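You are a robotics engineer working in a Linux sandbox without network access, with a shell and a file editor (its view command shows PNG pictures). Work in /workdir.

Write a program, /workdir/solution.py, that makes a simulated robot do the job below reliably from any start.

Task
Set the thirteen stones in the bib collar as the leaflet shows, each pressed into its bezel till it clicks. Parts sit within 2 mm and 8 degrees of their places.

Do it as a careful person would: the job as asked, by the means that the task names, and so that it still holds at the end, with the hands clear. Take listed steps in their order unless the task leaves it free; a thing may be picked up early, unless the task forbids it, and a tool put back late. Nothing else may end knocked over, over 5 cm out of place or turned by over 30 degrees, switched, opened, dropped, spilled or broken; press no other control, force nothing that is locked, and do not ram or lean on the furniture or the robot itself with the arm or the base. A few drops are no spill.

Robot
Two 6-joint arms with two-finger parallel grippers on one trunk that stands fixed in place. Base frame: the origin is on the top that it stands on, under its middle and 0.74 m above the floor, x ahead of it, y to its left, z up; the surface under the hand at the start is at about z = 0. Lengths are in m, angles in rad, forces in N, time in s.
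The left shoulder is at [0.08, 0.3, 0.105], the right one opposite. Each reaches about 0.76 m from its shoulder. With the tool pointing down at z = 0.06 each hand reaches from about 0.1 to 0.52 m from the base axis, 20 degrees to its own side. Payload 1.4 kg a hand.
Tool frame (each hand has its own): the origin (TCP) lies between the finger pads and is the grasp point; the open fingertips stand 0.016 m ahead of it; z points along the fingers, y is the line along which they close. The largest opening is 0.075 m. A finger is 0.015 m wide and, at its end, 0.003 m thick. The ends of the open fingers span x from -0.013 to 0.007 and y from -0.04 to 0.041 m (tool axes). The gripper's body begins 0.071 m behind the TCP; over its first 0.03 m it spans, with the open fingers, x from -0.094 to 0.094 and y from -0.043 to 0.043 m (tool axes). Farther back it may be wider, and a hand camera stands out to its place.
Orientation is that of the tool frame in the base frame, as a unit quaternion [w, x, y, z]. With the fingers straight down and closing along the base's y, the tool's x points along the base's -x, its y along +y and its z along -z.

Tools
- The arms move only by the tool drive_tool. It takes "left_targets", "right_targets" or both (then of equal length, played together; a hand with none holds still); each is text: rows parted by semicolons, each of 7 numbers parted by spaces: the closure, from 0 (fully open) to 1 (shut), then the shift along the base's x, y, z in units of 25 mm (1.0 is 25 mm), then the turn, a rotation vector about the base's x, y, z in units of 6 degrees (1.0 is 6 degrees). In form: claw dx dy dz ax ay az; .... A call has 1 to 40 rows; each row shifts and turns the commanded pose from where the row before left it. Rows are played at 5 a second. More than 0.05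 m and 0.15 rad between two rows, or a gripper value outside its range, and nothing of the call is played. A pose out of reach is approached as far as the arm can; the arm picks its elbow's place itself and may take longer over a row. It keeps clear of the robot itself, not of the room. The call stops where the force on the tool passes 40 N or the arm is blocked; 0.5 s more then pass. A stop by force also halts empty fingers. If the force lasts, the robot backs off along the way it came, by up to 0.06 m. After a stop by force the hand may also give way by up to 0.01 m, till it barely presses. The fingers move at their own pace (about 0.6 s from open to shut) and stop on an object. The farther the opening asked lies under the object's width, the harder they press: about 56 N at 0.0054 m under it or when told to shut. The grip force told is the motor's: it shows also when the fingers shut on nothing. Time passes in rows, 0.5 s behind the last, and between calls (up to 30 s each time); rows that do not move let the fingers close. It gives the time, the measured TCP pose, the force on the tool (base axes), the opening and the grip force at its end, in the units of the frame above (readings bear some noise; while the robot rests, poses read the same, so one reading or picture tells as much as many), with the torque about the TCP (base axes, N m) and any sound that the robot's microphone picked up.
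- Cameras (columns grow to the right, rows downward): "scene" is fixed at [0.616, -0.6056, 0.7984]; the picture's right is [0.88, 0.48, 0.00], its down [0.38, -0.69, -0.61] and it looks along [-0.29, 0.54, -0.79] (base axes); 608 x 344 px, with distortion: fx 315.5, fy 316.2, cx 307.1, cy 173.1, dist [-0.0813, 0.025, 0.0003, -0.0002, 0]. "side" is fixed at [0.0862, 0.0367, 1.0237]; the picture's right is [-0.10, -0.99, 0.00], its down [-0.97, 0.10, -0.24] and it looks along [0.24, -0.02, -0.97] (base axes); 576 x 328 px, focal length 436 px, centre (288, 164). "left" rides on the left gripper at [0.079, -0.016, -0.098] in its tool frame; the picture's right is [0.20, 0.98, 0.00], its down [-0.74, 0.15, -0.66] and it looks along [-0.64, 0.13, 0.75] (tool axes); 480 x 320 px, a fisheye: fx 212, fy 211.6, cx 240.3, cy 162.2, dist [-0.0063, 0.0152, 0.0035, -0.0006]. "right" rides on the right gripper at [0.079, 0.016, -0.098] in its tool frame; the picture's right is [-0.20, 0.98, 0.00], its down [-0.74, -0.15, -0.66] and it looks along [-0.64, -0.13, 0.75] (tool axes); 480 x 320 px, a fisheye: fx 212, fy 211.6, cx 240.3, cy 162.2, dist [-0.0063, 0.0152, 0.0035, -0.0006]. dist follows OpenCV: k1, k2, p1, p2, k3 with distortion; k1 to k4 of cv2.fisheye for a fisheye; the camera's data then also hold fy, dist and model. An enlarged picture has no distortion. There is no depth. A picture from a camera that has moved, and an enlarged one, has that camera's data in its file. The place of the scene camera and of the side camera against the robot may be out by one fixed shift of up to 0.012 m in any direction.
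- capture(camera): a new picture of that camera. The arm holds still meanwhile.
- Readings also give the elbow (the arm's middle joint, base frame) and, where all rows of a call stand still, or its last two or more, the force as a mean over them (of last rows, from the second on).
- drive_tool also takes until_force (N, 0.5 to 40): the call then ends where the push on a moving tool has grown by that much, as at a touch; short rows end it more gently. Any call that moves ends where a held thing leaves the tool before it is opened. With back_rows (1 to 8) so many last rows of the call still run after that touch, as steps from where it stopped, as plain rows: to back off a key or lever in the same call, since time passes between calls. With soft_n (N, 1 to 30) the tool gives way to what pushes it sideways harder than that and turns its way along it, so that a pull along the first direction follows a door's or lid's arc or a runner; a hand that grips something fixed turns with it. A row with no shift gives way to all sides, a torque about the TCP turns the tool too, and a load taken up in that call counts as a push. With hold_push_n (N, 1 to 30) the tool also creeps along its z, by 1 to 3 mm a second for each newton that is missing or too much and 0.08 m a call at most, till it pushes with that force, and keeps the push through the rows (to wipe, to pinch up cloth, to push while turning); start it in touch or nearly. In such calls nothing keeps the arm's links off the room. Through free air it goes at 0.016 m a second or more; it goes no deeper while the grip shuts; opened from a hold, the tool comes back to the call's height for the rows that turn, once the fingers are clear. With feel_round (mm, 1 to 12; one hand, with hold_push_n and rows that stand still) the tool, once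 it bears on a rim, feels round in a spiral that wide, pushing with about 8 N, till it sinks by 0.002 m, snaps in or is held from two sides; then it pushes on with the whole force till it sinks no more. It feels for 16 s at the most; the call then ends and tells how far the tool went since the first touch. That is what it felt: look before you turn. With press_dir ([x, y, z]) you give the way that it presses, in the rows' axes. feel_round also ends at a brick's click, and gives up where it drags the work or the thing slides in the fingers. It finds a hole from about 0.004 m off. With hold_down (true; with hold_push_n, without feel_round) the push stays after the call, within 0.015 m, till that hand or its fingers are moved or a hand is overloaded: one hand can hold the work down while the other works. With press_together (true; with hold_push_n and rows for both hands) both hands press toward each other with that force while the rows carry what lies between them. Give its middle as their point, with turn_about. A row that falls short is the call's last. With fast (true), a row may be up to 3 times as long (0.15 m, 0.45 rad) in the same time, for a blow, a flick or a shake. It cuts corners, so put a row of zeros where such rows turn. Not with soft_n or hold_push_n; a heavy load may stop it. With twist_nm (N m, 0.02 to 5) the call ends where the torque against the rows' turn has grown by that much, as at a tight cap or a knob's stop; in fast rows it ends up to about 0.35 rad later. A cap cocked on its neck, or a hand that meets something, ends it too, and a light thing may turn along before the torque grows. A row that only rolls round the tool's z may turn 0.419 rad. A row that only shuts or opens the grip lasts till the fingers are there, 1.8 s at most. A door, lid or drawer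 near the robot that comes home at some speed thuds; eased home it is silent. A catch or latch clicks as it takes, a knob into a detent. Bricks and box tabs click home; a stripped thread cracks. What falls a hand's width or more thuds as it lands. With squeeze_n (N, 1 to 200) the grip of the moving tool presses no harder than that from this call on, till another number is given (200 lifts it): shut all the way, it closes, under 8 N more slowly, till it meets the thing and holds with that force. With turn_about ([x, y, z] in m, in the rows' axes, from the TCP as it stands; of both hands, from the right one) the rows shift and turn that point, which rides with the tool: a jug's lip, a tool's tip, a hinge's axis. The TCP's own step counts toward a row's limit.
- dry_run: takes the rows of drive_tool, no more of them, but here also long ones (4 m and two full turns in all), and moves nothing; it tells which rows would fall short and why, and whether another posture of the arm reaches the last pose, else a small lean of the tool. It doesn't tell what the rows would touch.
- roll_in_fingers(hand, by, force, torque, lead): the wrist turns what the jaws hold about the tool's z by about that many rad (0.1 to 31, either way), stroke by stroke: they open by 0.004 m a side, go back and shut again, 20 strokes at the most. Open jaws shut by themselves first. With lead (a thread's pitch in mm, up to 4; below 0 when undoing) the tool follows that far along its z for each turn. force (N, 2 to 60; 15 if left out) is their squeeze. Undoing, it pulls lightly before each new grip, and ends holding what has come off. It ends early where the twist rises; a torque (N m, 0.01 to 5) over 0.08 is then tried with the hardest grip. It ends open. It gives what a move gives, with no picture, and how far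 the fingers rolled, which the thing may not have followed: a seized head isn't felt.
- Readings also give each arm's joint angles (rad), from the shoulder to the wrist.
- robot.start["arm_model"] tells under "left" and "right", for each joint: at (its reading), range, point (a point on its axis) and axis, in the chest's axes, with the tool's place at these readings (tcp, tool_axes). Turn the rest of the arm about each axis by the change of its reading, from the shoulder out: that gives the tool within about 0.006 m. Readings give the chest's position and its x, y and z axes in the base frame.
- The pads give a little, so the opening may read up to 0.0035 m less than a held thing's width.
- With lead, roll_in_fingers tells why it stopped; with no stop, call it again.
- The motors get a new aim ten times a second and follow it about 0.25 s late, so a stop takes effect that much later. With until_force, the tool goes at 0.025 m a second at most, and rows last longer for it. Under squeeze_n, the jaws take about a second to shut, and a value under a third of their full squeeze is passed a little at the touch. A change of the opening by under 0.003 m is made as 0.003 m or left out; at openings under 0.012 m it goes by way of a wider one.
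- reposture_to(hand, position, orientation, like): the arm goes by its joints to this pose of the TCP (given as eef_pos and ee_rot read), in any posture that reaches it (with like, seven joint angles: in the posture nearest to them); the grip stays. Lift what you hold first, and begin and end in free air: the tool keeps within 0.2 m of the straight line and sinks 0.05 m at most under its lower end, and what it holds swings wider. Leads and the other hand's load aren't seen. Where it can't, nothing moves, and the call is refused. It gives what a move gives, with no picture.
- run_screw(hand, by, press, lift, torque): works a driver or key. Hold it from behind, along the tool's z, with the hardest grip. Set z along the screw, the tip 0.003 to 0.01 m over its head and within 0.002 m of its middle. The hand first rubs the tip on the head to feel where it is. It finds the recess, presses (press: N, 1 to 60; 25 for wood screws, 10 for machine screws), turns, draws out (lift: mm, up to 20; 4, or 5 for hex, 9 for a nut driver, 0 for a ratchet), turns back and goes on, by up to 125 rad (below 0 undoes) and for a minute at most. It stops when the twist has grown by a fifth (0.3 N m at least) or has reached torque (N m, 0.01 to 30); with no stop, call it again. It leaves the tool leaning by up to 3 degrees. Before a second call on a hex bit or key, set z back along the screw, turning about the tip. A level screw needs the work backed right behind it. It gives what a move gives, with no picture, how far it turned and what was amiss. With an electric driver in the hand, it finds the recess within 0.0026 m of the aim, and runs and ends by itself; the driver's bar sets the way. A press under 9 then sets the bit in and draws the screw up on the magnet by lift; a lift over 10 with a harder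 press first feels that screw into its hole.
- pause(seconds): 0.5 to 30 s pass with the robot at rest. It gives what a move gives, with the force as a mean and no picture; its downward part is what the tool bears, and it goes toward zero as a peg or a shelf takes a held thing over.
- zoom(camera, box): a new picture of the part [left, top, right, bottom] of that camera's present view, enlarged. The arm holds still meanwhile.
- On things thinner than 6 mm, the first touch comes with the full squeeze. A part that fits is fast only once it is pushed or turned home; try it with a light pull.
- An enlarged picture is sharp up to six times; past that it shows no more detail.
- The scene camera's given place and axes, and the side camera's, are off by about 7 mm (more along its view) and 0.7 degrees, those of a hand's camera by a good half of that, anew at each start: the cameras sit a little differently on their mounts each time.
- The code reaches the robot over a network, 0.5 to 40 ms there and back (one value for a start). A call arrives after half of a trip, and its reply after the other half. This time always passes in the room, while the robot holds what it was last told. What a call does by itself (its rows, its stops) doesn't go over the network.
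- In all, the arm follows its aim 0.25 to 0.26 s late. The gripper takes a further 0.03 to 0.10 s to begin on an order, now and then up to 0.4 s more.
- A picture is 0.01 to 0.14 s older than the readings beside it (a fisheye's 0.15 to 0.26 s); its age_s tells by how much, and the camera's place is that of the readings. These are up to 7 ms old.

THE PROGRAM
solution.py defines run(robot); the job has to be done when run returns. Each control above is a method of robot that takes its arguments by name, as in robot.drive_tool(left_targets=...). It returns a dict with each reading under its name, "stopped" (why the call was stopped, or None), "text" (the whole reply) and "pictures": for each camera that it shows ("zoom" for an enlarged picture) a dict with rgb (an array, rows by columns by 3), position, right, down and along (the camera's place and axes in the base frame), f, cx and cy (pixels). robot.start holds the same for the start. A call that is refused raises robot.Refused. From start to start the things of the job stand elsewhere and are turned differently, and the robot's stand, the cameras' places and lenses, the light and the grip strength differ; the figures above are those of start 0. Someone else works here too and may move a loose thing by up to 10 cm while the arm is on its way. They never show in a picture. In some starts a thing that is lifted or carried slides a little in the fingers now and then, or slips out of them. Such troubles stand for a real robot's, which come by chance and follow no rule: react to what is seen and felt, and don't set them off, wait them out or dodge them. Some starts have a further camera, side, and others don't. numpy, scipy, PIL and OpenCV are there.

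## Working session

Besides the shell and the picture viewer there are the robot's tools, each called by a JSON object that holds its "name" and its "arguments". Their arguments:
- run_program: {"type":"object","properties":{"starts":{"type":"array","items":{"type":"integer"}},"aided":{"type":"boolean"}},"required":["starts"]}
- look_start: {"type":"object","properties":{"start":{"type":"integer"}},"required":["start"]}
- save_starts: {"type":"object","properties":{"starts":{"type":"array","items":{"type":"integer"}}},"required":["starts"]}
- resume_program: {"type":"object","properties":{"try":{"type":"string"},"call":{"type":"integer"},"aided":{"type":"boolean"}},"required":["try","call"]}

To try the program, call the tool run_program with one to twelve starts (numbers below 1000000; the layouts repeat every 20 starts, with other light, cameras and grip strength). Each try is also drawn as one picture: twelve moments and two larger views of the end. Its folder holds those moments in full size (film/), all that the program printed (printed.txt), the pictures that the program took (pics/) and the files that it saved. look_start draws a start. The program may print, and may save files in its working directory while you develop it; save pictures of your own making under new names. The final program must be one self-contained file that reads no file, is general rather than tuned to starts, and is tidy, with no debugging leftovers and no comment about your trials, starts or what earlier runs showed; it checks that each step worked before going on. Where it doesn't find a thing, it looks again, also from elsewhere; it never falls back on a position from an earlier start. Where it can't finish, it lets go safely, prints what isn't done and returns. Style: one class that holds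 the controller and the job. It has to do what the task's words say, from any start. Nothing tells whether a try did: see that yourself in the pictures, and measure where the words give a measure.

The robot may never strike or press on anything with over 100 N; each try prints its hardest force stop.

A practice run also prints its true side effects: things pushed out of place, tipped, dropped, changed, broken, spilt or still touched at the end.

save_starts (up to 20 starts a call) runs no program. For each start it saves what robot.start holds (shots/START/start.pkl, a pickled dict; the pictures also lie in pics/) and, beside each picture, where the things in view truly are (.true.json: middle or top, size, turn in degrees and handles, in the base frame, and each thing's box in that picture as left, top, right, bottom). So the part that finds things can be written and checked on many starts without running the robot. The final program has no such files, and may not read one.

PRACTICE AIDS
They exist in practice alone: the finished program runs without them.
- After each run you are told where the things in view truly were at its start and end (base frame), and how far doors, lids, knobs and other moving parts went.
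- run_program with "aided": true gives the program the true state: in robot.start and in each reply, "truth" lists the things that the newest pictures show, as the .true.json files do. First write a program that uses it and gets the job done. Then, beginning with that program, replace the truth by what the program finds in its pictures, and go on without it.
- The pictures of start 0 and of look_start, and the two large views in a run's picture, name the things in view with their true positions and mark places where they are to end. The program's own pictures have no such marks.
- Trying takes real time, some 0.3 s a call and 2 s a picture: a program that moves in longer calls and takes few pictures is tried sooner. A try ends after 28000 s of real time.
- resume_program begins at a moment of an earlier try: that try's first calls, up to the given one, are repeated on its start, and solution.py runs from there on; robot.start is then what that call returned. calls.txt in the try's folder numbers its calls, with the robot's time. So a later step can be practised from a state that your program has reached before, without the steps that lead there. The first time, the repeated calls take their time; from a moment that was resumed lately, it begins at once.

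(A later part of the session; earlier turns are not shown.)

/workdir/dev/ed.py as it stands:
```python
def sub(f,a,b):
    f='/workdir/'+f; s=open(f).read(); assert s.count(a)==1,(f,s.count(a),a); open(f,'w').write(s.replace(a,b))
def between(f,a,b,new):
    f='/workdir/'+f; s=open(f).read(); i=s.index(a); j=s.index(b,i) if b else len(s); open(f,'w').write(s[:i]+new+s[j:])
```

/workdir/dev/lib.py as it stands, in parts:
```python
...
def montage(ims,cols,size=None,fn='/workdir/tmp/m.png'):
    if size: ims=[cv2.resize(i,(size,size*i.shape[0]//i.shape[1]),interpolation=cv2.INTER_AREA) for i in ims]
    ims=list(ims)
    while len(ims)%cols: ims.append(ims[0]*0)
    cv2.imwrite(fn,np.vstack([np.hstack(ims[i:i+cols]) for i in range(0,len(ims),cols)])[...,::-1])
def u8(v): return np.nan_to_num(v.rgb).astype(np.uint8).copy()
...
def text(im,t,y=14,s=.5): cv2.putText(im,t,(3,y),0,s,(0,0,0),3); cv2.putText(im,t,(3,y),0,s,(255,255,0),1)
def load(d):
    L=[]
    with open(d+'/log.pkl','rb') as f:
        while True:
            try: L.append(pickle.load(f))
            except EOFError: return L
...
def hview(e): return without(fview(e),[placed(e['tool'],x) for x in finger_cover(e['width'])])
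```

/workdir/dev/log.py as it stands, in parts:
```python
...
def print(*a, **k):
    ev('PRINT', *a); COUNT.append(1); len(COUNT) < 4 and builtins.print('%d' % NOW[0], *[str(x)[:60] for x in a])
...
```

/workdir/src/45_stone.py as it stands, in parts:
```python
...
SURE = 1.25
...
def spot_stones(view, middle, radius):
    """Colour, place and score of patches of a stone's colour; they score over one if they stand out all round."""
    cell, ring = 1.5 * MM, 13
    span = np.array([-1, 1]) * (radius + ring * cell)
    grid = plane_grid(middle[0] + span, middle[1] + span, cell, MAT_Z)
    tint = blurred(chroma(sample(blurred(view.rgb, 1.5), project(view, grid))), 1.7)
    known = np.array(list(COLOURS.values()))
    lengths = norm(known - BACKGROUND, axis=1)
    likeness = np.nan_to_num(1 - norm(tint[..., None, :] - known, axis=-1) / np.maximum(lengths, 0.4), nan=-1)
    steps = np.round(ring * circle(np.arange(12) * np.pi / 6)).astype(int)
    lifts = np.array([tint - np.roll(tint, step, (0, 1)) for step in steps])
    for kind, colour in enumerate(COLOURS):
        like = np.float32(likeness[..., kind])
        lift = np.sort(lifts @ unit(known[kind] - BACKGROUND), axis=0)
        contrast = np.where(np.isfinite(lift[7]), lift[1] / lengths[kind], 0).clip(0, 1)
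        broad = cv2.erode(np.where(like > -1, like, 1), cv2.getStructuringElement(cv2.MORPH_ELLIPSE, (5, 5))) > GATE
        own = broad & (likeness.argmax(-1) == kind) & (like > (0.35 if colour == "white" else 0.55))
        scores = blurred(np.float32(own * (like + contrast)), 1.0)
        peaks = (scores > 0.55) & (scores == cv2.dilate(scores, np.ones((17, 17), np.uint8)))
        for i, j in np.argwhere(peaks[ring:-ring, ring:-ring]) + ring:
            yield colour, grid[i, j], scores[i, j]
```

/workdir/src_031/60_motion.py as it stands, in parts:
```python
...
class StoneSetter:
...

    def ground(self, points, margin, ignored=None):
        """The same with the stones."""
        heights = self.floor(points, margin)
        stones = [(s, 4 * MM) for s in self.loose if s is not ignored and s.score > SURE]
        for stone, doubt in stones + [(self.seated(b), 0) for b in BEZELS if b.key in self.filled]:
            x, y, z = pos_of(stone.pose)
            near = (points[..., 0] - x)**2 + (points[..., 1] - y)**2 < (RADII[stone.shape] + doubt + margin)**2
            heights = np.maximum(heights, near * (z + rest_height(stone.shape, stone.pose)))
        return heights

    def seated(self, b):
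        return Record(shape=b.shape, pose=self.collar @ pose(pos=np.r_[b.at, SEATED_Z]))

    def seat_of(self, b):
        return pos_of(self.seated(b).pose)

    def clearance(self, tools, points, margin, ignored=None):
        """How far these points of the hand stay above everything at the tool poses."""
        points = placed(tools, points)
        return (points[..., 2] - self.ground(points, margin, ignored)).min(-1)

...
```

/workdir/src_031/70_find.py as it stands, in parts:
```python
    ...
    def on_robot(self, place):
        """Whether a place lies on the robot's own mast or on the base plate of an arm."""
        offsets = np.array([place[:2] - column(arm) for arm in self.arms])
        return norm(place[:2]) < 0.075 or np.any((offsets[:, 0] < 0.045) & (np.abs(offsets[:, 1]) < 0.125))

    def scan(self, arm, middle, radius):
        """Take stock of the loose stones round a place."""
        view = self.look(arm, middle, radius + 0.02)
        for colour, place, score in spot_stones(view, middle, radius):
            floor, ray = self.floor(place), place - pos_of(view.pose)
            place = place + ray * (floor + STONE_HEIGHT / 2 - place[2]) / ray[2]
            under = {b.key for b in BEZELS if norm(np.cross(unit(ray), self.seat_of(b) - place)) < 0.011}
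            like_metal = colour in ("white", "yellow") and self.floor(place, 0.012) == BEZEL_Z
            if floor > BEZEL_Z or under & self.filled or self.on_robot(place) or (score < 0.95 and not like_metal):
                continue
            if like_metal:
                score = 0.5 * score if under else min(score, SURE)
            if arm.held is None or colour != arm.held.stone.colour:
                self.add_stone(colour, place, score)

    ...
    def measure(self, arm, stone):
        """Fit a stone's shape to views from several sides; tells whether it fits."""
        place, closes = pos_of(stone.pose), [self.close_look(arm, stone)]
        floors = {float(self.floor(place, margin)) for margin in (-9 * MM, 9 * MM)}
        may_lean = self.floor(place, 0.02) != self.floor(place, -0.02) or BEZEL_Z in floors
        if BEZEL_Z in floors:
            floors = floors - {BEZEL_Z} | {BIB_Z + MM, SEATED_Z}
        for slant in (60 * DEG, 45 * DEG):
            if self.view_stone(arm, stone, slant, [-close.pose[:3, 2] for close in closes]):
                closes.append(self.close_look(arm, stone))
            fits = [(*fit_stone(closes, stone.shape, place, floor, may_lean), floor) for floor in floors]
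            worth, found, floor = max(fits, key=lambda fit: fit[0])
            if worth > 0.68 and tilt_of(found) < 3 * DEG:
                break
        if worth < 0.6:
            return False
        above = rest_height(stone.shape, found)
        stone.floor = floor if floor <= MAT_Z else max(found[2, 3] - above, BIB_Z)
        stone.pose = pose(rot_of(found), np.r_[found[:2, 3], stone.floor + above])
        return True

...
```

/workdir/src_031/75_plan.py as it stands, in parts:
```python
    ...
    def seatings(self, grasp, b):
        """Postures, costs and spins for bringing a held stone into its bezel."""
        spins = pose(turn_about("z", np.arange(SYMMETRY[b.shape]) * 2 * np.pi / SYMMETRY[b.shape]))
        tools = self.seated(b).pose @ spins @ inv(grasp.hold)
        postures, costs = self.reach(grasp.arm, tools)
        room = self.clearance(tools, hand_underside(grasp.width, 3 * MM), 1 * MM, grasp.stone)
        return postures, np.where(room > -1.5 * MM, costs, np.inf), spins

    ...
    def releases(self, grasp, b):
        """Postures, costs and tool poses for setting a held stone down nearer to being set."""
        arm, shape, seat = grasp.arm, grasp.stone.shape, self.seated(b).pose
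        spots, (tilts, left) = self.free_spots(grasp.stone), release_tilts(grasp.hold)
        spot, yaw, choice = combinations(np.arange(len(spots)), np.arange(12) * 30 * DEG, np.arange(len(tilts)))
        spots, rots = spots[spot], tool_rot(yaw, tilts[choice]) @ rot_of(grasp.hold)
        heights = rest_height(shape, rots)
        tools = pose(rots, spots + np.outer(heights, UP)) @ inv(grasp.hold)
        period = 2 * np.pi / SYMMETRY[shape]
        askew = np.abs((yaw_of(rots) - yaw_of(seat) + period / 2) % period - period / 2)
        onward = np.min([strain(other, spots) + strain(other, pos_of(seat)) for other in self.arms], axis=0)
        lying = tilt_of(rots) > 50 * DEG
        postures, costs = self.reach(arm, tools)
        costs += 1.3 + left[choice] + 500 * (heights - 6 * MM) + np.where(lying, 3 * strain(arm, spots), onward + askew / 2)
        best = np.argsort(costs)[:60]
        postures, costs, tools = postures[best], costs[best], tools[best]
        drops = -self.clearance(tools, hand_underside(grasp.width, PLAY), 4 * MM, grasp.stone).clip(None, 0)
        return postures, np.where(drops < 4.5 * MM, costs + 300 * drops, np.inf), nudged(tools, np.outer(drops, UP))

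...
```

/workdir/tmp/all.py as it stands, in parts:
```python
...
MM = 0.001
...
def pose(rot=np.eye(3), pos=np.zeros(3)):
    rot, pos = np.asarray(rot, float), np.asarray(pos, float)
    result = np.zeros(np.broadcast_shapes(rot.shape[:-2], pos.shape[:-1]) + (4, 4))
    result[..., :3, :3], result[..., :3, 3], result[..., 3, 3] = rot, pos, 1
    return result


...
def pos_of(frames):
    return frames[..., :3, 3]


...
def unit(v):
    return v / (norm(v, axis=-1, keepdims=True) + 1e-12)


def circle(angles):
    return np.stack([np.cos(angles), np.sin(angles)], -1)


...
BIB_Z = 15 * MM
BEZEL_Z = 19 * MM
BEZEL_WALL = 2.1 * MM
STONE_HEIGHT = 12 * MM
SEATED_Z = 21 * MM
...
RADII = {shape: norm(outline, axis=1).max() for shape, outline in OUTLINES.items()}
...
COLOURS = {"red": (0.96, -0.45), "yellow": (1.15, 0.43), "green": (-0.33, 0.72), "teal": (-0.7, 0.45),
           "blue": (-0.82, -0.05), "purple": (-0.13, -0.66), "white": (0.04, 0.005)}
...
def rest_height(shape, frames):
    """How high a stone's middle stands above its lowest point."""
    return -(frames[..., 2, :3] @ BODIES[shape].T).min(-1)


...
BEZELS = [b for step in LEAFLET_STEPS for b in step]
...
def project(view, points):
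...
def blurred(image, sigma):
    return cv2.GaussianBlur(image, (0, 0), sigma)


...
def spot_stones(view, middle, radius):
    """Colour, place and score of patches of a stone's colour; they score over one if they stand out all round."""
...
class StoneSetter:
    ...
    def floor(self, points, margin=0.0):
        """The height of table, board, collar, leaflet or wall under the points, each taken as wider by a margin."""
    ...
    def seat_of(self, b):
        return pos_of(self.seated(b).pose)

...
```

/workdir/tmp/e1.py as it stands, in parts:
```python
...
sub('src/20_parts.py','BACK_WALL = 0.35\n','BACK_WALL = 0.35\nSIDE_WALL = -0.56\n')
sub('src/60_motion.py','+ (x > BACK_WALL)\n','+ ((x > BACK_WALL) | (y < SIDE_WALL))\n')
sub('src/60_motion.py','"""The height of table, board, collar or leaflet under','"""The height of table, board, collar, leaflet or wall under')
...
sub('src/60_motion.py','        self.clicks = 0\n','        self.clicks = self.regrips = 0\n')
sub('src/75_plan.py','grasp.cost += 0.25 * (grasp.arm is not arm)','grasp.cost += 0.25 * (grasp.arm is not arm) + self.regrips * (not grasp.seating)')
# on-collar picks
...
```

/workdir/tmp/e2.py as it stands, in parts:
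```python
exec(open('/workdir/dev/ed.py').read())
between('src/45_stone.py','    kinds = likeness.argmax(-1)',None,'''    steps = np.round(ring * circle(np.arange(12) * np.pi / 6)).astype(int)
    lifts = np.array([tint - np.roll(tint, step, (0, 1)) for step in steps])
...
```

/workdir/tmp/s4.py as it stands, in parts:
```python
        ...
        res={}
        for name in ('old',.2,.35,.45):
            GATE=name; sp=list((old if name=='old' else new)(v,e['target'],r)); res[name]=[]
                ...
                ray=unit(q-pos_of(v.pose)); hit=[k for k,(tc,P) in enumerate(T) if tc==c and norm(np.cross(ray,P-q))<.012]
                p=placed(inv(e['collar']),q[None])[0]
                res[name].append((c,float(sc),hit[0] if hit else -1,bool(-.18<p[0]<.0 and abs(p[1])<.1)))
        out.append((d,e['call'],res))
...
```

```bash
cd /workdir; sed -i "s/bool(-.18<p\[0\]<.0 and abs(p\[1\])<.1)))/bool(cv2.pointPolygonTest(np.float32(BIB*1e3),tuple(map(float,pp[:2]*1e3)),True)>3),float(min(norm(pp[:2]-b.at) for b in BEZELS))))/; s/p=placed(inv(e\['collar'\]),q\[None\])\[0\]/pp=placed(inv(e['collar']),(q+ray*(.023-q[2])\/ray[2])[None])[0]/; s/for name in ('old',.2,.35,.45)/for name in ('old',.35,.5,.6)/" tmp/s4.py; (OMP_NUM_THREADS=1 python3 tmp/s4.py 0 & OMP_NUM_THREADS=1 python3 tmp/s4.py 1; wait) 2>&1 | tail
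cat > tmp/s5.py <<'EOF'
import pickle,numpy as np,collections
S=pickle.load(open('tmp/spots0.pkl','rb'))+pickle.load(open('tmp/spots1.pkl','rb')); print(len(S))
for name in S[0][2]:
    A=[x for d,c,r in S for x in r[name]]
    print(name)
    for on in (False,True):
        for true in (True,False):
            B=[x for x in A if x[3] and (x[4]<.009)==on and (x[2]>=0)==true]
            print('  ','bezel' if on else 'cloth','true ' if true else 'false',{c:np.histogram([x[1] for x in B if x[0]==c],[0,.7,.8,.9,1.,1.25,3])[0].tolist() for c in ('white','yellow','blue')})
EOF
python3 tmp/s5.py
```

```text
926
old
   cloth true  {'white': [0, 2, 0, 3, 0, 0], 'yellow': [0, 0, 1, 1, 1, 4], 'blue': [0, 0, 0, 0, 0, 3]}
   cloth false {'white': [96, 85, 112, 175, 93, 52], 'yellow': [0, 0, 0, 0, 0, 5], 'blue': [4, 1, 2, 0, 0, 0]}
   bezel true  {'white': [0, 0, 0, 9, 0, 0], 'yellow': [0, 0, 0, 1, 0, 26], 'blue': [0, 0, 0, 3, 2, 13]}
   bezel false {'white': [1, 1, 9, 114, 1, 0], 'yellow': [0, 1, 3, 4, 28, 76], 'blue': [0, 0, 0, 0, 0, 0]}
0.35
   cloth true  {'white': [2, 0, 0, 5, 0, 0], 'yellow': [0, 0, 0, 0, 0, 3], 'blue': [0, 0, 0, 0, 0, 3]}
   cloth false {'white': [80, 221, 119, 175, 97, 44], 'yellow': [0, 0, 0, 0, 0, 4], 'blue': [65, 9, 2, 0, 0, 0]}
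   bezel true  {'white': [0, 0, 0, 9, 0, 0], 'yellow': [0, 0, 2, 1, 0, 27], 'blue': [0, 0, 1, 2, 2, 13]}
   bezel false {'white': [1, 0, 9, 116, 0, 0], 'yellow': [8, 9, 6, 4, 28, 74], 'blue': [0, 0, 0, 0, 0, 0]}
0.5
   cloth true  {'white': [0, 0, 0, 5, 1, 0], 'yellow': [0, 0, 0, 0, 1, 2], 'blue': [0, 0, 0, 0, 0, 3]}
   cloth false {'white': [134, 111, 64, 151, 35, 7], 'yellow': [0, 0, 0, 1, 1, 1], 'blue': [54, 5, 1, 0, 0, 0]}
   bezel true  {'white': [0, 0, 0, 9, 0, 0], 'yellow': [0, 0, 3, 0, 0, 27], 'blue': [0, 0, 1, 2, 2, 13]}
   bezel false {'white': [3, 4, 14, 131, 0, 0], 'yellow': [10, 2, 8, 8, 32, 56], 'blue': [0, 0, 0, 0, 0, 0]}
0.6
   cloth true  {'white': [0, 0, 0, 5, 0, 0], 'yellow': [1, 0, 0, 0, 0, 1], 'blue': [0, 0, 0, 0, 0, 3]}
   cloth false {'white': [31, 53, 27, 135, 5, 0], 'yellow': [0, 0, 0, 1, 0, 0], 'blue': [0, 0, 0, 0, 0, 0]}
   bezel true  {'white': [0, 0, 0, 9, 0, 0], 'yellow': [1, 3, 1, 0, 3, 21], 'blue': [1, 1, 0, 0, 2, 13]}
   bezel false {'white': [3, 10, 17, 139, 0, 0], 'yellow': [1, 1, 0, 1, 3, 18], 'blue': [0, 0, 0, 0, 0, 0]}
```

```bash
cd /workdir; cat > tmp/s6.py <<'EOF'
exec(open('/workdir/dev/lib.py').read())
S=pickle.load(open('tmp/spots0.pkl','rb'))+pickle.load(open('tmp/spots1.pkl','rb'))
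sel=[(d,c) for d,c,r in S if any(x[0]=='white' and x[3] and x[4]>.009 and x[2]<0 and x[1]>.9 for x in r[.6])]
import collections; print(collections.Counter(d for d,c in sel))
sel=sel[::max(1,len(sel)//10)][:10]; ims=[]; GATE=.6
for d,c in sel:
    e=[e for e in load(d) if e['call']==c][0]; v=hview(e); im=u8(v)
    for col,q,sc in spot_stones(v,e['target'],.1):
        if col=='white' and sc>.9: p=project(v,q).astype(int); cv2.circle(im,tuple(map(int,p)),14,(255,0,0),2)
    im=cv2.resize(im,(300,300)); text(im,'%s %d'%(d[5:],c)); ims.append(im)
montage(ims,5)
EOF
python3 tmp/s6.py
```

```text
Counter({'runs/031_start8': 18, 'runs/031_start15': 8, 'runs/031_start18': 6, 'runs/031_start19': 6, 'runs/030_start29': 4, 'runs/030_start38': 4, 'runs/031_start0': 3, 'runs/030_start37': 3, 'runs/030_start39': 3, 'runs/030_start21': 2, 'runs/031_start5': 2, 'runs/030_start25': 2, 'runs/030_start28': 2, 'runs/030_start35': 1, 'runs/030_start22': 1})
```

View /workdir/tmp/m.png

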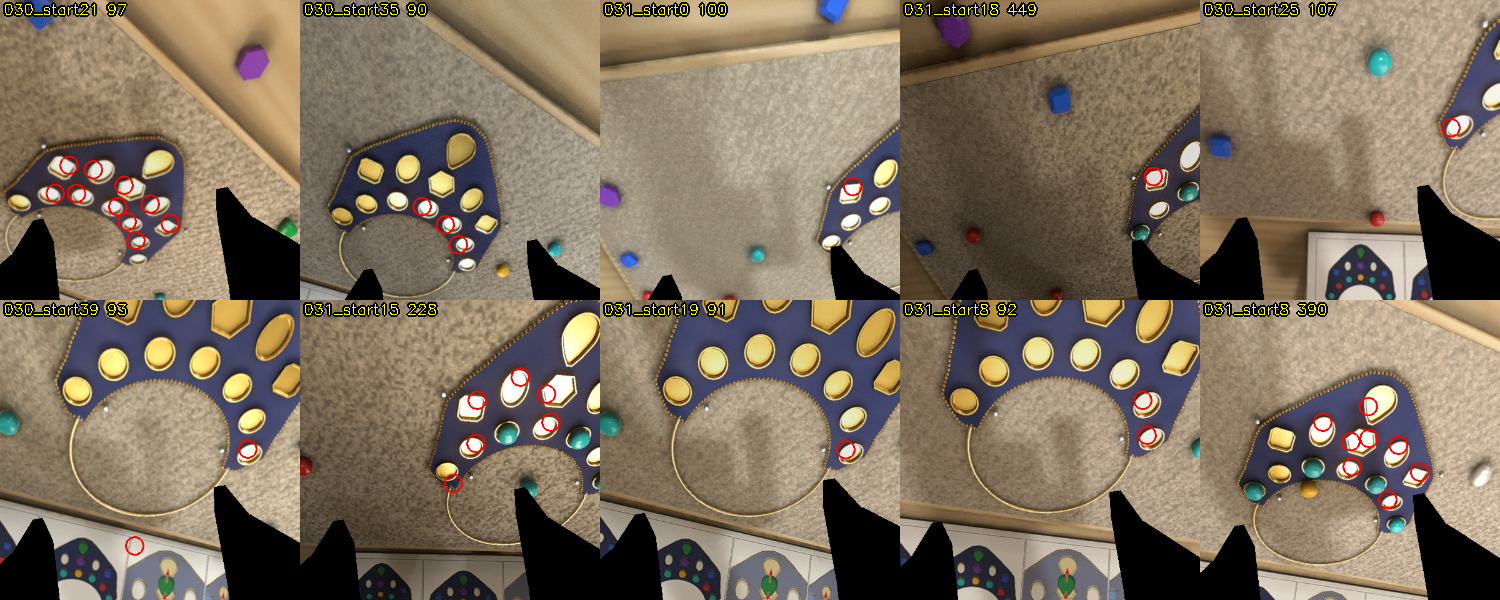

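```bash
cd /workdir; cat > tmp/e3.py <<'EOF'
exec(open('/workdir/dev/ed.py').read())
between('src/45_stone.py','        broad = cv2.erode','        scores = blurred(np.float32(own','''        own = (likeness.argmax(-1) == kind) & (like > (0.35 if colour == "white" else 0.55))
        if colour == "white":  # where gold meets blue, a thin line looks white too
            own &= cv2.erode(np.where(like > -1, like, 1), disc) > 0.65 * like
''')
sub('src/45_stone.py','''    for kind, colour in enumerate(COLOURS):
''','''    disc = cv2.getStructuringElement(cv2.MORPH_ELLIPSE, (5, 5))
    for kind, colour in enumerate(COLOURS):
''')
between('src/70_find.py','            under = {b.key','            if arm.held is None','''            under = [b for b in BEZELS if norm(np.cross(unit(ray), self.seat_of(b) - place)) < 0.011]
            like_metal = colour in ("white", "yellow") and self.floor(place, 0.012) == BEZEL_Z
            is_set = any(b.key in self.filled and b.colour == colour for b in under)
            if floor > BEZEL_Z or is_set or self.on_robot(place) or score < (0.75 if like_metal else 0.95):
                continue
            if like_metal:
                score = min(score, SURE) * (0.7 if under else 1)
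''')
sub('src/70_find.py','''        if worth < 0.6:
            return False
''','''        if worth < 0.6 or any(norm(pos_of(found) - self.seat_of(b)) < 7 * MM for b in BEZELS if b.key in self.filled):
            return False
''')
EOF
python3 tmp/e3.py; sed -i "s/for name in ('old',.35,.5,.6)/for name in ('old',.35)/" tmp/s4.py; (OMP_NUM_THREADS=1 python3 tmp/s4.py 0 & OMP_NUM_THREADS=1 python3 tmp/s4.py 1; wait) 2>&1 | tail; python3 tmp/s5.py; python3 - <<'EOF'
import pickle,numpy as np,collections
S=pickle.load(open('tmp/spots0.pkl','rb'))+pickle.load(open('tmp/spots1.pkl','rb')); print(len(S))
for name in S[0][2]:
    A=[x for d,c,r in S for x in r[name]]
    for true in (True,False):
        B=[x for x in A if not x[3] and (x[2]>=0)==true]
        print(name,true,{c:(sum(x[1]>1.25 for x in B if x[0]==c),sum(.95<x[1]<=1.25 for x in B if x[0]==c)) for c in ('white','yellow','red','teal','blue','green','purple')})
EOF
```

```text
926
old
   cloth true  {'white': [0, 2, 0, 3, 0, 0], 'yellow': [0, 0, 1, 1, 1, 4], 'blue': [0, 0, 0, 0, 0, 3]}
   cloth false {'white': [96, 85, 112, 175, 93, 52], 'yellow': [0, 0, 0, 0, 0, 5], 'blue': [4, 1, 2, 0, 0, 0]}
   bezel true  {'white': [0, 0, 0, 9, 0, 0], 'yellow': [0, 0, 0, 1, 0, 26], 'blue': [0, 0, 0, 3, 2, 13]}
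   bezel false {'white': [1, 1, 9, 114, 1, 0], 'yellow': [0, 1, 3, 4, 28, 76], 'blue': [0, 0, 0, 0, 0, 0]}
0.35
   cloth true  {'white': [1, 0, 0, 5, 0, 0], 'yellow': [0, 0, 1, 1, 1, 4], 'blue': [0, 0, 0, 0, 0, 3]}
   cloth false {'white': [158, 89, 53, 161, 86, 17], 'yellow': [1, 0, 0, 0, 0, 5], 'blue': [65, 9, 2, 0, 0, 0]}
   bezel true  {'white': [0, 0, 0, 9, 0, 0], 'yellow': [0, 0, 0, 1, 0, 26], 'blue': [0, 0, 0, 3, 2, 13]}
   bezel false {'white': [6, 12, 13, 112, 0, 0], 'yellow': [6, 7, 4, 8, 32, 79], 'blue': [0, 0, 0, 0, 0, 0]}
926
old True {'white': (134, 6), 'yellow': (101, 6), 'red': (109, 0), 'teal': (180, 0), 'blue': (115, 0), 'green': (79, 1), 'purple': (65, 3)}
old False {'white': (56, 341), 'yellow': (0, 0), 'red': (1, 0), 'teal': (3, 0), 'blue': (0, 0), 'green': (0, 0), 'purple': (0, 0)}
0.35 True {'white': (134, 6), 'yellow': (102, 6), 'red': (109, 0), 'teal': (180, 1), 'blue': (115, 1), 'green': (79, 1), 'purple': (64, 3)}
0.35 False {'white': (27, 303), 'yellow': (0, 0), 'red': (1, 0), 'teal': (3, 0), 'blue': (0, 0), 'green': (0, 0), 'purple': (0, 0)}
```

```bash
cd /workdir; cat > tmp/e4.py <<'EOF'
exec(open('/workdir/dev/ed.py').read())
between('src/60_motion.py','    def ground(','    def seated(','''    def ground(self, points, margin, ignored=None):
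        """The same with the stones, and with the bezels told from the cloth round them."""
        heights = self.floor(points, margin)
        if self.board is None:
            return heights
        discs = [(pos_of(s.pose), RADII[s.shape] + 4 * MM, s.pose[2, 3] + rest_height(s.shape, s.pose))
                 for s in self.loose if s is not ignored and s.score > SURE]
        discs += [(self.seat_of(b), RADII[b.shape] + BEZEL_WALL, BEZEL_Z) for b in BEZELS]
        discs += [(self.seat_of(b), RADII[b.shape], SEATED_Z + STONE_HEIGHT / 2)
                  for b in BEZELS if b.key in self.filled]
        heights = np.where(heights == BEZEL_Z, BIB_Z + MM, heights)
        for (x, y, _), radius, top in discs:
            near = (points[..., 0] - x)**2 + (points[..., 1] - y)**2 < (radius + margin)**2
            heights = np.maximum(heights, near * top)
        return heights

''')
between('src/60_motion.py','    def seated(','    def clearance(','''    def seated(self, b):
        return self.collar @ pose(pos=np.r_[b.at, SEATED_Z])

    def seat_of(self, b):
        return pos_of(self.seated(b))

''')
sub('src/75_plan.py','tools = self.seated(b).pose @ spins','tools = self.seated(b) @ spins')
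sub('src/75_plan.py','grasp.stone.shape, self.seated(b).pose','grasp.stone.shape, self.seated(b)')
EOF
python3 tmp/e4.py; grep -n "seated(" src/*.py dev/log.py dev/inj.py; python3 dev/build.py dev/log.py dev/inj.py
```

```text
src/60_motion.py:68:    def seated(self, b):
src/60_motion.py:72:        return pos_of(self.seated(b))
src/75_plan.py:46:        tools = self.seated(b) @ spins @ inv(grasp.hold)
src/75_plan.py:60:        arm, shape, seat = grasp.arm, grasp.stone.shape, self.seated(b)
```

{"name": "run_program", "arguments": {"starts": [0,5,8,15,18,19,11,13], "aided": true}}

```text
start 0: the program ran to its end; ended at 1399 s after 897 calls; force stops 0; side effects: none; picture: runs/032_start0/film.png
truly, at the start (base frame, m): teal round stone middle [0.339, 0.033, 0.018], turned 84.0 degrees; teal round stone middle [0.47, 0.092, 0.018], turned -165.0 degrees; teal round stone middle [0.403, -0.281, 0.018], turned -62.0 degrees; teal round stone middle [0.306, 0.18, 0.018], turned 71.0 degrees; red round stone middle [0.46, -0.436, 0.018], turned 40.0 degrees; red round stone middle [0.486, -0.327, 0.018], turned 35.0 degrees; yellow round stone middle [0.4, 0.078, 0.018], turned -85.0 degrees; purple hexagon stone middle [0.309, -0.419, 0.018], turned -68.0 degrees; green drop stone middle [0.2, -0.154, 0.006], turned -64.0 degrees; white oval stone middle [0.405, 0.184, 0.018], turned 110.0 degrees; white oval stone middle [0.199, 0.064, 0.006], turned 153.0 degrees; blue square stone middle [0.392, -0.434, 0.018], turned -70.0 degrees; blue square stone middle [0.197, -0.214, 0.006], turned 62.0 degrees; beige project board middle [0.365, -0.12, 0.009], turned -90.0 degrees; bib collar middle [0.378, -0.12, 0.015], turned -90.0 degrees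; leaflet middle [0.633, -0.123, 0.133], turned -90.0 degrees
truly, at the end (base frame, m): teal round stone middle [0.347, -0.088, 0.021], turned -7.0 degrees; teal round stone middle [0.39, -0.044, 0.021], turned -180.0 degrees; teal round stone middle [0.346, -0.149, 0.021], turned 153.0 degrees; teal round stone middle [0.388, -0.194, 0.021], turned 142.0 degrees; red round stone middle [0.363, -0.176, 0.021], turned 9.0 degrees; red round stone middle [0.364, -0.062, 0.021], turned 13.0 degrees; yellow round stone middle [0.341, -0.118, 0.021], turned -161.0 degrees; purple hexagon stone middle [0.311, -0.118, 0.021], turned -31.0 degrees; green drop stone middle [0.277, -0.118, 0.021], turned -89.0 degrees; white oval stone middle [0.312, -0.084, 0.021], turned 92.0 degrees; white oval stone middle [0.311, -0.152, 0.021], turned 91.0 degrees; blue square stone middle [0.328, -0.182, 0.021], turned -90.0 degrees; blue square stone middle [0.33, -0.055, 0.021], turned -90.0 degrees; bib collar middle [0.374, -0.119, 0.015], turned -91.0 degrees; beige project board middle [0.365, -0.12, 0.009], turned -90.0 degrees; leaflet middle [0.633, -0.123, 0.133], turned -90.0 degrees
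134 trying again: the teal stone slipped out
138 trying again: the teal stone is not where it was
240 trying again: the teal stone slipped out
set 13 clock 1399 real 2018 prints 10

start 5: the program ran to its end; ended at 2155 s after 1393 calls; force stops 0; side effects: none; picture: runs/032_start5/film.png
truly, at the start (base frame, m): teal round stone middle [0.382, 0.19, 0.018], turned -158.0 degrees; teal round stone middle [0.475, 0.2, 0.018], turned 126.0 degrees; teal round stone middle [0.352, -0.168, 0.018], turned -69.0 degrees; teal round stone middle [0.29, 0.285, 0.018], turned -159.0 degrees; red round stone middle [0.347, -0.35, 0.018], turned -120.0 degrees; red round stone middle [0.5, -0.14, 0.018], turned -48.0 degrees; yellow round stone middle [0.345, 0.168, 0.018], turned -11.0 degrees; purple hexagon stone middle [0.198, -0.056, 0.006], turned -44.0 degrees; green drop stone middle [0.23, 0.23, 0.018], turned 116.0 degrees; white oval stone middle [0.355, 0.282, 0.018], turned -80.0 degrees; white oval stone middle [0.184, 0.185, 0.006], turned -116.0 degrees; blue square stone middle [0.425, -0.284, 0.018], turned 177.0 degrees; blue square stone middle [0.27, -0.188, 0.018], turned 32.0 degrees; beige project board middle [0.365, -0.02, 0.009], turned -90.0 degrees; bib collar middle [0.378, -0.02, 0.015], turned -90.0 degrees; leaflet middle [0.633, 0.001, 0.133], turned -90.0 degrees
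truly, at the end (base frame, m): teal round stone middle [0.349, 0.008, 0.021], turned -172.0 degrees; teal round stone middle [0.392, -0.098, 0.021], turned -25.0 degrees; teal round stone middle [0.349, -0.054, 0.021], turned -69.0 degrees; teal round stone middle [0.392, 0.052, 0.021], turned 159.0 degrees; red round stone middle [0.366, 0.034, 0.021], turned -167.0 degrees; red round stone middle [0.366, -0.08, 0.021], turned 40.0 degrees; yellow round stone middle [0.343, -0.023, 0.021], turned -74.0 degrees; purple hexagon stone middle [0.198, -0.056, 0.006], turned -44.0 degrees; green drop stone middle [0.23, 0.23, 0.018], turned 116.0 degrees; white oval stone middle [0.314, 0.011, 0.021], turned 93.0 degrees; white oval stone middle [0.329, -0.012, 0.024], turned -38.0 degrees; blue square stone middle [0.332, -0.086, 0.021], turned 180.0 degrees; blue square stone middle [0.332, 0.04, 0.021], turned 0.0 degrees; bib collar middle [0.377, -0.023, 0.015], turned -90.0 degrees; beige project board middle [0.365, -0.02, 0.009], turned -90.0 degrees
165 trying again: the teal stone slipped out
168 trying again: the teal stone is not where it was
218 trying again: the teal stone slipped out
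set 10 clock 2155 real 2706 prints 41

start 8: the program ran to its end; ended at 1069 s after 715 calls; force stops 0; side effects: none; picture: runs/032_start8/film.png
truly, at the start (base frame, m): teal round stone middle [0.393, 0.002, 0.018], turned -59.0 degrees; teal round stone middle [0.392, -0.261, 0.018], turned -33.0 degrees; teal round stone middle [0.421, -0.307, 0.018], turned -51.0 degrees; teal round stone middle [0.305, 0.154, 0.018], turned 94.0 degrees; red round stone middle [0.352, -0.371, 0.018], turned 1.0 degrees; red round stone middle [0.491, -0.295, 0.018], turned -156.0 degrees; yellow round stone middle [0.401, 0.043, 0.018], turned -30.0 degrees; purple hexagon stone middle [0.277, -0.452, 0.018], turned 175.0 degrees; green drop stone middle [0.217, 0.126, 0.018], turned 144.0 degrees; white oval stone middle [0.361, 0.236, 0.006], turned -175.0 degrees; white oval stone middle [0.313, 0.0, 0.018], turned -80.0 degrees; blue square stone middle [0.406, -0.403, 0.018], turned 14.0 degrees; blue square stone middle [0.226, -0.199, 0.018], turned -146.0 degrees; beige project board middle [0.365, -0.12, 0.009], turned -90.0 degrees; bib collar middle [0.378, -0.12, 0.015], turned -90.0 degrees; leaflet middle [0.637, -0.116, 0.133], turned -89.0 degrees
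truly, at the end (base frame, m): teal round stone middle [0.347, -0.089, 0.021], turned 14.0 degrees; teal round stone middle [0.347, -0.15, 0.021], turned -3.0 degrees; teal round stone middle [0.389, -0.195, 0.021], turned -38.0 degrees; teal round stone middle [0.39, -0.045, 0.021], turned -174.0 degrees; red round stone middle [0.363, -0.177, 0.021], turned 34.0 degrees; red round stone middle [0.365, -0.063, 0.021], turned 169.0 degrees; yellow round stone middle [0.341, -0.12, 0.021], turned -108.0 degrees; purple hexagon stone middle [0.311, -0.119, 0.021], turned -90.0 degrees; green drop stone middle [0.277, -0.119, 0.021], turned -91.0 degrees; white oval stone middle [0.312, -0.086, 0.021], turned 90.0 degrees; white oval stone middle [0.312, -0.153, 0.021], turned -94.0 degrees; blue square stone middle [0.329, -0.183, 0.021], turned 0.0 degrees; blue square stone middle [0.33, -0.056, 0.021], turned 180.0 degrees; bib collar middle [0.375, -0.12, 0.015], turned -91.0 degrees; beige project board middle [0.365, -0.12, 0.009], turned -90.0 degrees; leaflet middle [0.637, -0.116, 0.133], turned -89.0 degrees
138 trying again: the teal stone slipped out
142 trying again: the teal stone is not where it was
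281 trying again: the yellow stone slipped out
set 13 clock 1069 real 1448 prints 10

start 15: the program ran to its end; ended at 1145 s after 779 calls; force stops 0; side effects: none; picture: runs/032_start15/film.png
truly, at the start (base frame, m): teal round stone middle [0.326, 0.035, 0.018], turned -96.0 degrees; teal round stone middle [0.437, -0.26, 0.018], turned 149.0 degrees; teal round stone middle [0.477, -0.268, 0.018], turned -112.0 degrees; teal round stone middle [0.164, 0.096, 0.006], turned 51.0 degrees; red round stone middle [0.486, -0.356, 0.018], turned -148.0 degrees; red round stone middle [0.397, -0.321, 0.018], turned -174.0 degrees; yellow round stone middle [0.383, 0.001, 0.018], turned 32.0 degrees; purple hexagon stone middle [0.246, -0.284, 0.018], turned 176.0 degrees; green drop stone middle [0.293, 0.124, 0.018], turned 87.0 degrees; white oval stone middle [0.415, 0.16, 0.018], turned -97.0 degrees; white oval stone middle [0.254, 0.213, 0.018], turned 41.0 degrees; blue square stone middle [0.439, -0.397, 0.018], turned 36.0 degrees; blue square stone middle [0.199, -0.23, 0.006], turned 82.0 degrees; beige project board middle [0.365, -0.12, 0.009], turned -90.0 degrees; bib collar middle [0.378, -0.12, 0.015], turned -90.0 degrees; leaflet middle [0.626, -0.106, 0.133], turned -90.0 degrees
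truly, at the end (base frame, m): teal round stone middle [0.348, -0.091, 0.021], turned -70.0 degrees; teal round stone middle [0.349, -0.152, 0.021], turned -69.0 degrees; teal round stone middle [0.392, -0.196, 0.021], turned -172.0 degrees; teal round stone middle [0.391, -0.046, 0.021], turned -70.0 degrees; red round stone middle [0.366, -0.178, 0.021], turned -17.0 degrees; red round stone middle [0.365, -0.064, 0.021], turned -144.0 degrees; yellow round stone middle [0.343, -0.121, 0.021], turned -74.0 degrees; purple hexagon stone middle [0.313, -0.122, 0.021], turned -149.0 degrees; green drop stone middle [0.279, -0.122, 0.021], turned -89.0 degrees; white oval stone middle [0.314, -0.155, 0.021], turned -91.0 degrees; white oval stone middle [0.313, -0.088, 0.021], turned 93.0 degrees; blue square stone middle [0.332, -0.185, 0.021], turned 90.0 degrees; blue square stone middle [0.33, -0.058, 0.021], turned 90.0 degrees; bib collar middle [0.376, -0.121, 0.015], turned -89.0 degrees; beige project board middle [0.365, -0.12, 0.009], turned -90.0 degrees; leaflet middle [0.626, -0.106, 0.133], turned -90.0 degrees
135 trying again: the teal stone slipped out
138 trying again: the teal stone is not where it was
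162 trying again: the teal stone slipped out
set 13 clock 1145 real 1676 prints 13

start 18: the program ran to its end; ended at 1177 s after 856 calls; force stops 0; side effects: none; picture: runs/032_start18/film.png
truly, at the start (base frame, m): teal round stone middle [0.417, -0.241, 0.018], turned -6.0 degrees; teal round stone middle [0.427, 0.067, 0.018], turned 71.0 degrees; teal round stone middle [0.401, -0.281, 0.018], turned -171.0 degrees; teal round stone middle [0.294, 0.162, 0.018], turned 110.0 degrees; red round stone middle [0.361, -0.38, 0.018], turned -28.0 degrees; red round stone middle [0.479, -0.305, 0.018], turned -168.0 degrees; yellow round stone middle [0.471, 0.071, 0.018], turned 74.0 degrees; purple hexagon stone middle [0.197, -0.332, 0.006], turned -127.0 degrees; green drop stone middle [0.312, 0.203, 0.018], turned -115.0 degrees; white oval stone middle [0.391, 0.172, 0.018], turned -151.0 degrees; white oval stone middle [0.293, 0.027, 0.018], turned 158.0 degrees; blue square stone middle [0.367, -0.44, 0.018], turned -89.0 degrees; blue square stone middle [0.249, -0.266, 0.018], turned 0.0 degrees; beige project board middle [0.365, -0.12, 0.009], turned -90.0 degrees; bib collar middle [0.378, -0.12, 0.015], turned -90.0 degrees; leaflet middle [0.636, -0.15, 0.133], turned -89.0 degrees
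truly, at the end (base frame, m): teal round stone middle [0.35, -0.149, 0.021], turned 9.0 degrees; teal round stone middle [0.35, -0.088, 0.021], turned -19.0 degrees; teal round stone middle [0.393, -0.193, 0.021], turned -49.0 degrees; teal round stone middle [0.392, -0.043, 0.021], turned 21.0 degrees; red round stone middle [0.368, -0.175, 0.021], turned 0.0 degrees; red round stone middle [0.367, -0.061, 0.021], turned -47.0 degrees; yellow round stone middle [0.344, -0.119, 0.021], turned -108.0 degrees; purple hexagon stone middle [0.314, -0.119, 0.021], turned -149.0 degrees; green drop stone middle [0.28, -0.119, 0.021], turned -91.0 degrees; white oval stone middle [0.315, -0.085, 0.021], turned -89.0 degrees; white oval stone middle [0.315, -0.153, 0.021], turned 90.0 degrees; blue square stone middle [0.333, -0.182, 0.021], turned -90.0 degrees; blue square stone middle [0.332, -0.055, 0.021], turned 0.0 degrees; bib collar middle [0.378, -0.118, 0.015], turned -90.0 degrees; beige project board middle [0.365, -0.12, 0.009], turned -90.0 degrees; leaflet middle [0.636, -0.15, 0.133], turned -89.0 degrees
truly, parts that move: pink postal box right side turns from 90 (shut) to 0 (open) degrees: -0 at the start, -0 to -0 on the way, -0 at the end
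215 trying again: the teal stone slipped out
256 trying again: the teal stone slipped out
259 trying again: the teal stone is not where it was
set 13 clock 1177 real 1734 prints 8

start 19: the program ran to its end; ended at 2599 s after 1599 calls; force stops 0; side effects: none; picture: runs/032_start19/film.png
truly, at the start (base frame, m): teal round stone middle [0.319, 0.048, 0.018], turned -112.0 degrees; teal round stone middle [0.42, 0.09, 0.018], turned 157.0 degrees; teal round stone middle [0.386, -0.188, 0.018], turned 40.0 degrees; teal round stone middle [0.19, 0.226, 0.018], turned 147.0 degrees; red round stone middle [0.414, -0.329, 0.018], turned 130.0 degrees; red round stone middle [0.38, -0.252, 0.018], turned 68.0 degrees; yellow round stone middle [0.445, 0.124, 0.018], turned 32.0 degrees; purple hexagon stone middle [0.217, -0.316, 0.018], turned 165.0 degrees; green drop stone middle [0.176, -0.078, 0.018], turned -156.0 degrees; white oval stone middle [0.429, 0.196, 0.018], turned 145.0 degrees; white oval stone middle [0.14, 0.106, 0.006], turned -174.0 degrees; blue square stone middle [0.366, -0.378, 0.018], turned 26.0 degrees; blue square stone middle [0.217, -0.19, 0.018], turned -171.0 degrees; beige project board middle [0.315, -0.07, 0.009], turned -90.0 degrees; bib collar middle [0.328, -0.07, 0.015], turned -90.0 degrees; leaflet middle [0.575, -0.046, 0.133], turned -89.0 degrees
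truly, at the end (base frame, m): teal round stone middle [0.322, 0.042, 0.025], turned -40.0 degrees; teal round stone middle [0.336, 0.209, 0.018], turned -129.0 degrees; teal round stone middle [0.363, -0.003, 0.026], turned 50.0 degrees; teal round stone middle [0.367, 0.146, 0.022], turned -96.0 degrees; red round stone middle [0.338, 0.015, 0.025], turned -77.0 degrees; red round stone middle [0.341, 0.129, 0.022], turned 90.0 degrees; yellow round stone middle [0.316, 0.073, 0.024], turned -17.0 degrees; purple hexagon stone middle [0.217, -0.316, 0.018], turned 165.0 degrees; green drop stone middle [0.176, -0.079, 0.018], turned -155.0 degrees; white oval stone middle [0.287, 0.04, 0.025], turned 89.0 degrees; white oval stone middle [0.288, 0.107, 0.024], turned 91.0 degrees; blue square stone middle [0.303, 0.01, 0.026], turned -2.0 degrees; blue square stone middle [0.306, 0.136, 0.022], turned -2.0 degrees; bib collar middle [0.35, 0.072, 0.018], turned -91.0 degrees; beige project board middle [0.315, -0.07, 0.009], turned -90.0 degrees; leaflet middle [0.575, -0.046, 0.133], turned -89.0 degrees
276 trying again: the red stone slipped out
318 trying again: the red stone slipped out
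389 trying again: the red stone slipped out
set 10 clock 2599 real 3399 prints 27

start 11: the program ran to its end; ended at 1510 s after 1001 calls; force stops 0; side effects: none; picture: runs/032_start11/film.png
truly, at the start (base frame, m): teal round stone middle [0.49, 0.13, 0.018], turned -142.0 degrees; teal round stone middle [0.34, 0.168, 0.018], turned -116.0 degrees; teal round stone middle [0.402, -0.247, 0.018], turned 75.0 degrees; teal round stone middle [0.187, -0.026, 0.007], turned 81.0 degrees; red round stone middle [0.433, -0.377, 0.006], turned -81.0 degrees; red round stone middle [0.359, -0.192, 0.018], turned 103.0 degrees; yellow round stone middle [0.371, 0.207, 0.018], turned -93.0 degrees; purple hexagon stone middle [0.207, -0.223, 0.011], turned 90.0 degrees; green drop stone middle [0.298, 0.301, 0.018], turned -98.0 degrees; white oval stone middle [0.41, 0.268, 0.018], turned -165.0 degrees; white oval stone middle [0.23, 0.152, 0.018], turned -111.0 degrees; blue square stone middle [0.363, -0.378, 0.006], turned -63.0 degrees; blue square stone middle [0.235, -0.175, 0.018], turned -52.0 degrees; beige project board middle [0.365, -0.02, 0.009], turned -90.0 degrees; bib collar middle [0.378, -0.02, 0.015], turned -90.0 degrees; leaflet middle [0.623, -0.02, 0.133], turned -90.0 degrees
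truly, at the end (base frame, m): teal round stone middle [0.35, 0.011, 0.021], turned 8.0 degrees; teal round stone middle [0.391, 0.057, 0.021], turned -56.0 degrees; teal round stone middle [0.351, -0.05, 0.021], turned 139.0 degrees; teal round stone middle [0.395, -0.093, 0.021], turned 141.0 degrees; red round stone middle [0.369, -0.076, 0.021], turned 11.0 degrees; red round stone middle [0.366, 0.038, 0.021], turned 32.0 degrees; yellow round stone middle [0.345, -0.019, 0.021], turned 85.0 degrees; purple hexagon stone middle [0.315, -0.02, 0.021], turned 32.0 degrees; green drop stone middle [0.281, -0.021, 0.021], turned -89.0 degrees; white oval stone middle [0.315, 0.014, 0.021], turned -89.0 degrees; white oval stone middle [0.316, -0.054, 0.021], turned -90.0 degrees; blue square stone middle [0.334, -0.083, 0.021], turned 2.0 degrees; blue square stone middle [0.331, 0.044, 0.021], turned 92.0 degrees; bib collar middle [0.378, -0.019, 0.015], turned -89.0 degrees; beige project board middle [0.365, -0.02, 0.009], turned -90.0 degrees
194 trying again: the teal stone slipped out
214 trying again: the teal stone is not where it was
301 trying again: the bezels do not show as expected
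set 13 clock 1510 real 2185 prints 15

start 13: the program ran to its end; ended at 1422 s after 1077 calls; force stops 0; side effects: none; picture: runs/032_start13/film.png
truly, at the start (base frame, m): teal round stone middle [0.419, -0.246, 0.018], turned 86.0 degrees; teal round stone middle [0.431, 0.104, 0.018], turned 100.0 degrees; teal round stone middle [0.49, -0.298, 0.018], turned -179.0 degrees; teal round stone middle [0.28, 0.231, 0.006], turned 59.0 degrees; red round stone middle [0.359, -0.474, 0.006], turned 44.0 degrees; red round stone middle [0.364, -0.321, 0.018], turned 43.0 degrees; yellow round stone middle [0.482, 0.008, 0.018], turned 88.0 degrees; purple hexagon stone middle [0.149, -0.296, 0.006], turned -121.0 degrees; green drop stone middle [0.312, 0.081, 0.018], turned 61.0 degrees; white oval stone middle [0.445, 0.161, 0.018], turned 44.0 degrees; white oval stone middle [0.197, 0.067, 0.006], turned -19.0 degrees; blue square stone middle [0.344, -0.432, 0.018], turned -81.0 degrees; blue square stone middle [0.193, -0.177, 0.006], turned 151.0 degrees; beige project board middle [0.365, -0.12, 0.009], turned -90.0 degrees; bib collar middle [0.378, -0.12, 0.015], turned -90.0 degrees; leaflet middle [0.636, -0.069, 0.133], turned -91.0 degrees
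truly, at the end (base frame, m): teal round stone middle [0.348, -0.15, 0.021], turned 111.0 degrees; teal round stone middle [0.349, -0.089, 0.021], turned 66.0 degrees; teal round stone middle [0.39, -0.195, 0.021], turned 100.0 degrees; teal round stone middle [0.392, -0.045, 0.021], turned 61.0 degrees; red round stone middle [0.364, -0.177, 0.021], turned 132.0 degrees; red round stone middle [0.366, -0.063, 0.021], turned -59.0 degrees; yellow round stone middle [0.342, -0.119, 0.021], turned 100.0 degrees; purple hexagon stone middle [0.312, -0.119, 0.021], turned -150.0 degrees; green drop stone middle [0.278, -0.119, 0.021], turned -91.0 degrees; white oval stone middle [0.314, -0.085, 0.021], turned 91.0 degrees; white oval stone middle [0.313, -0.153, 0.021], turned -90.0 degrees; blue square stone middle [0.33, -0.182, 0.021], turned -90.0 degrees; blue square stone middle [0.331, -0.056, 0.021], turned -1.0 degrees; bib collar middle [0.376, -0.12, 0.015], turned -91.0 degrees; beige project board middle [0.365, -0.12, 0.009], turned -90.0 degrees
133 trying again: the teal stone slipped out
179 trying again: the teal stone slipped out
183 trying again: the teal stone is not where it was
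set 13 clock 1422 real 2116 prints 9
```

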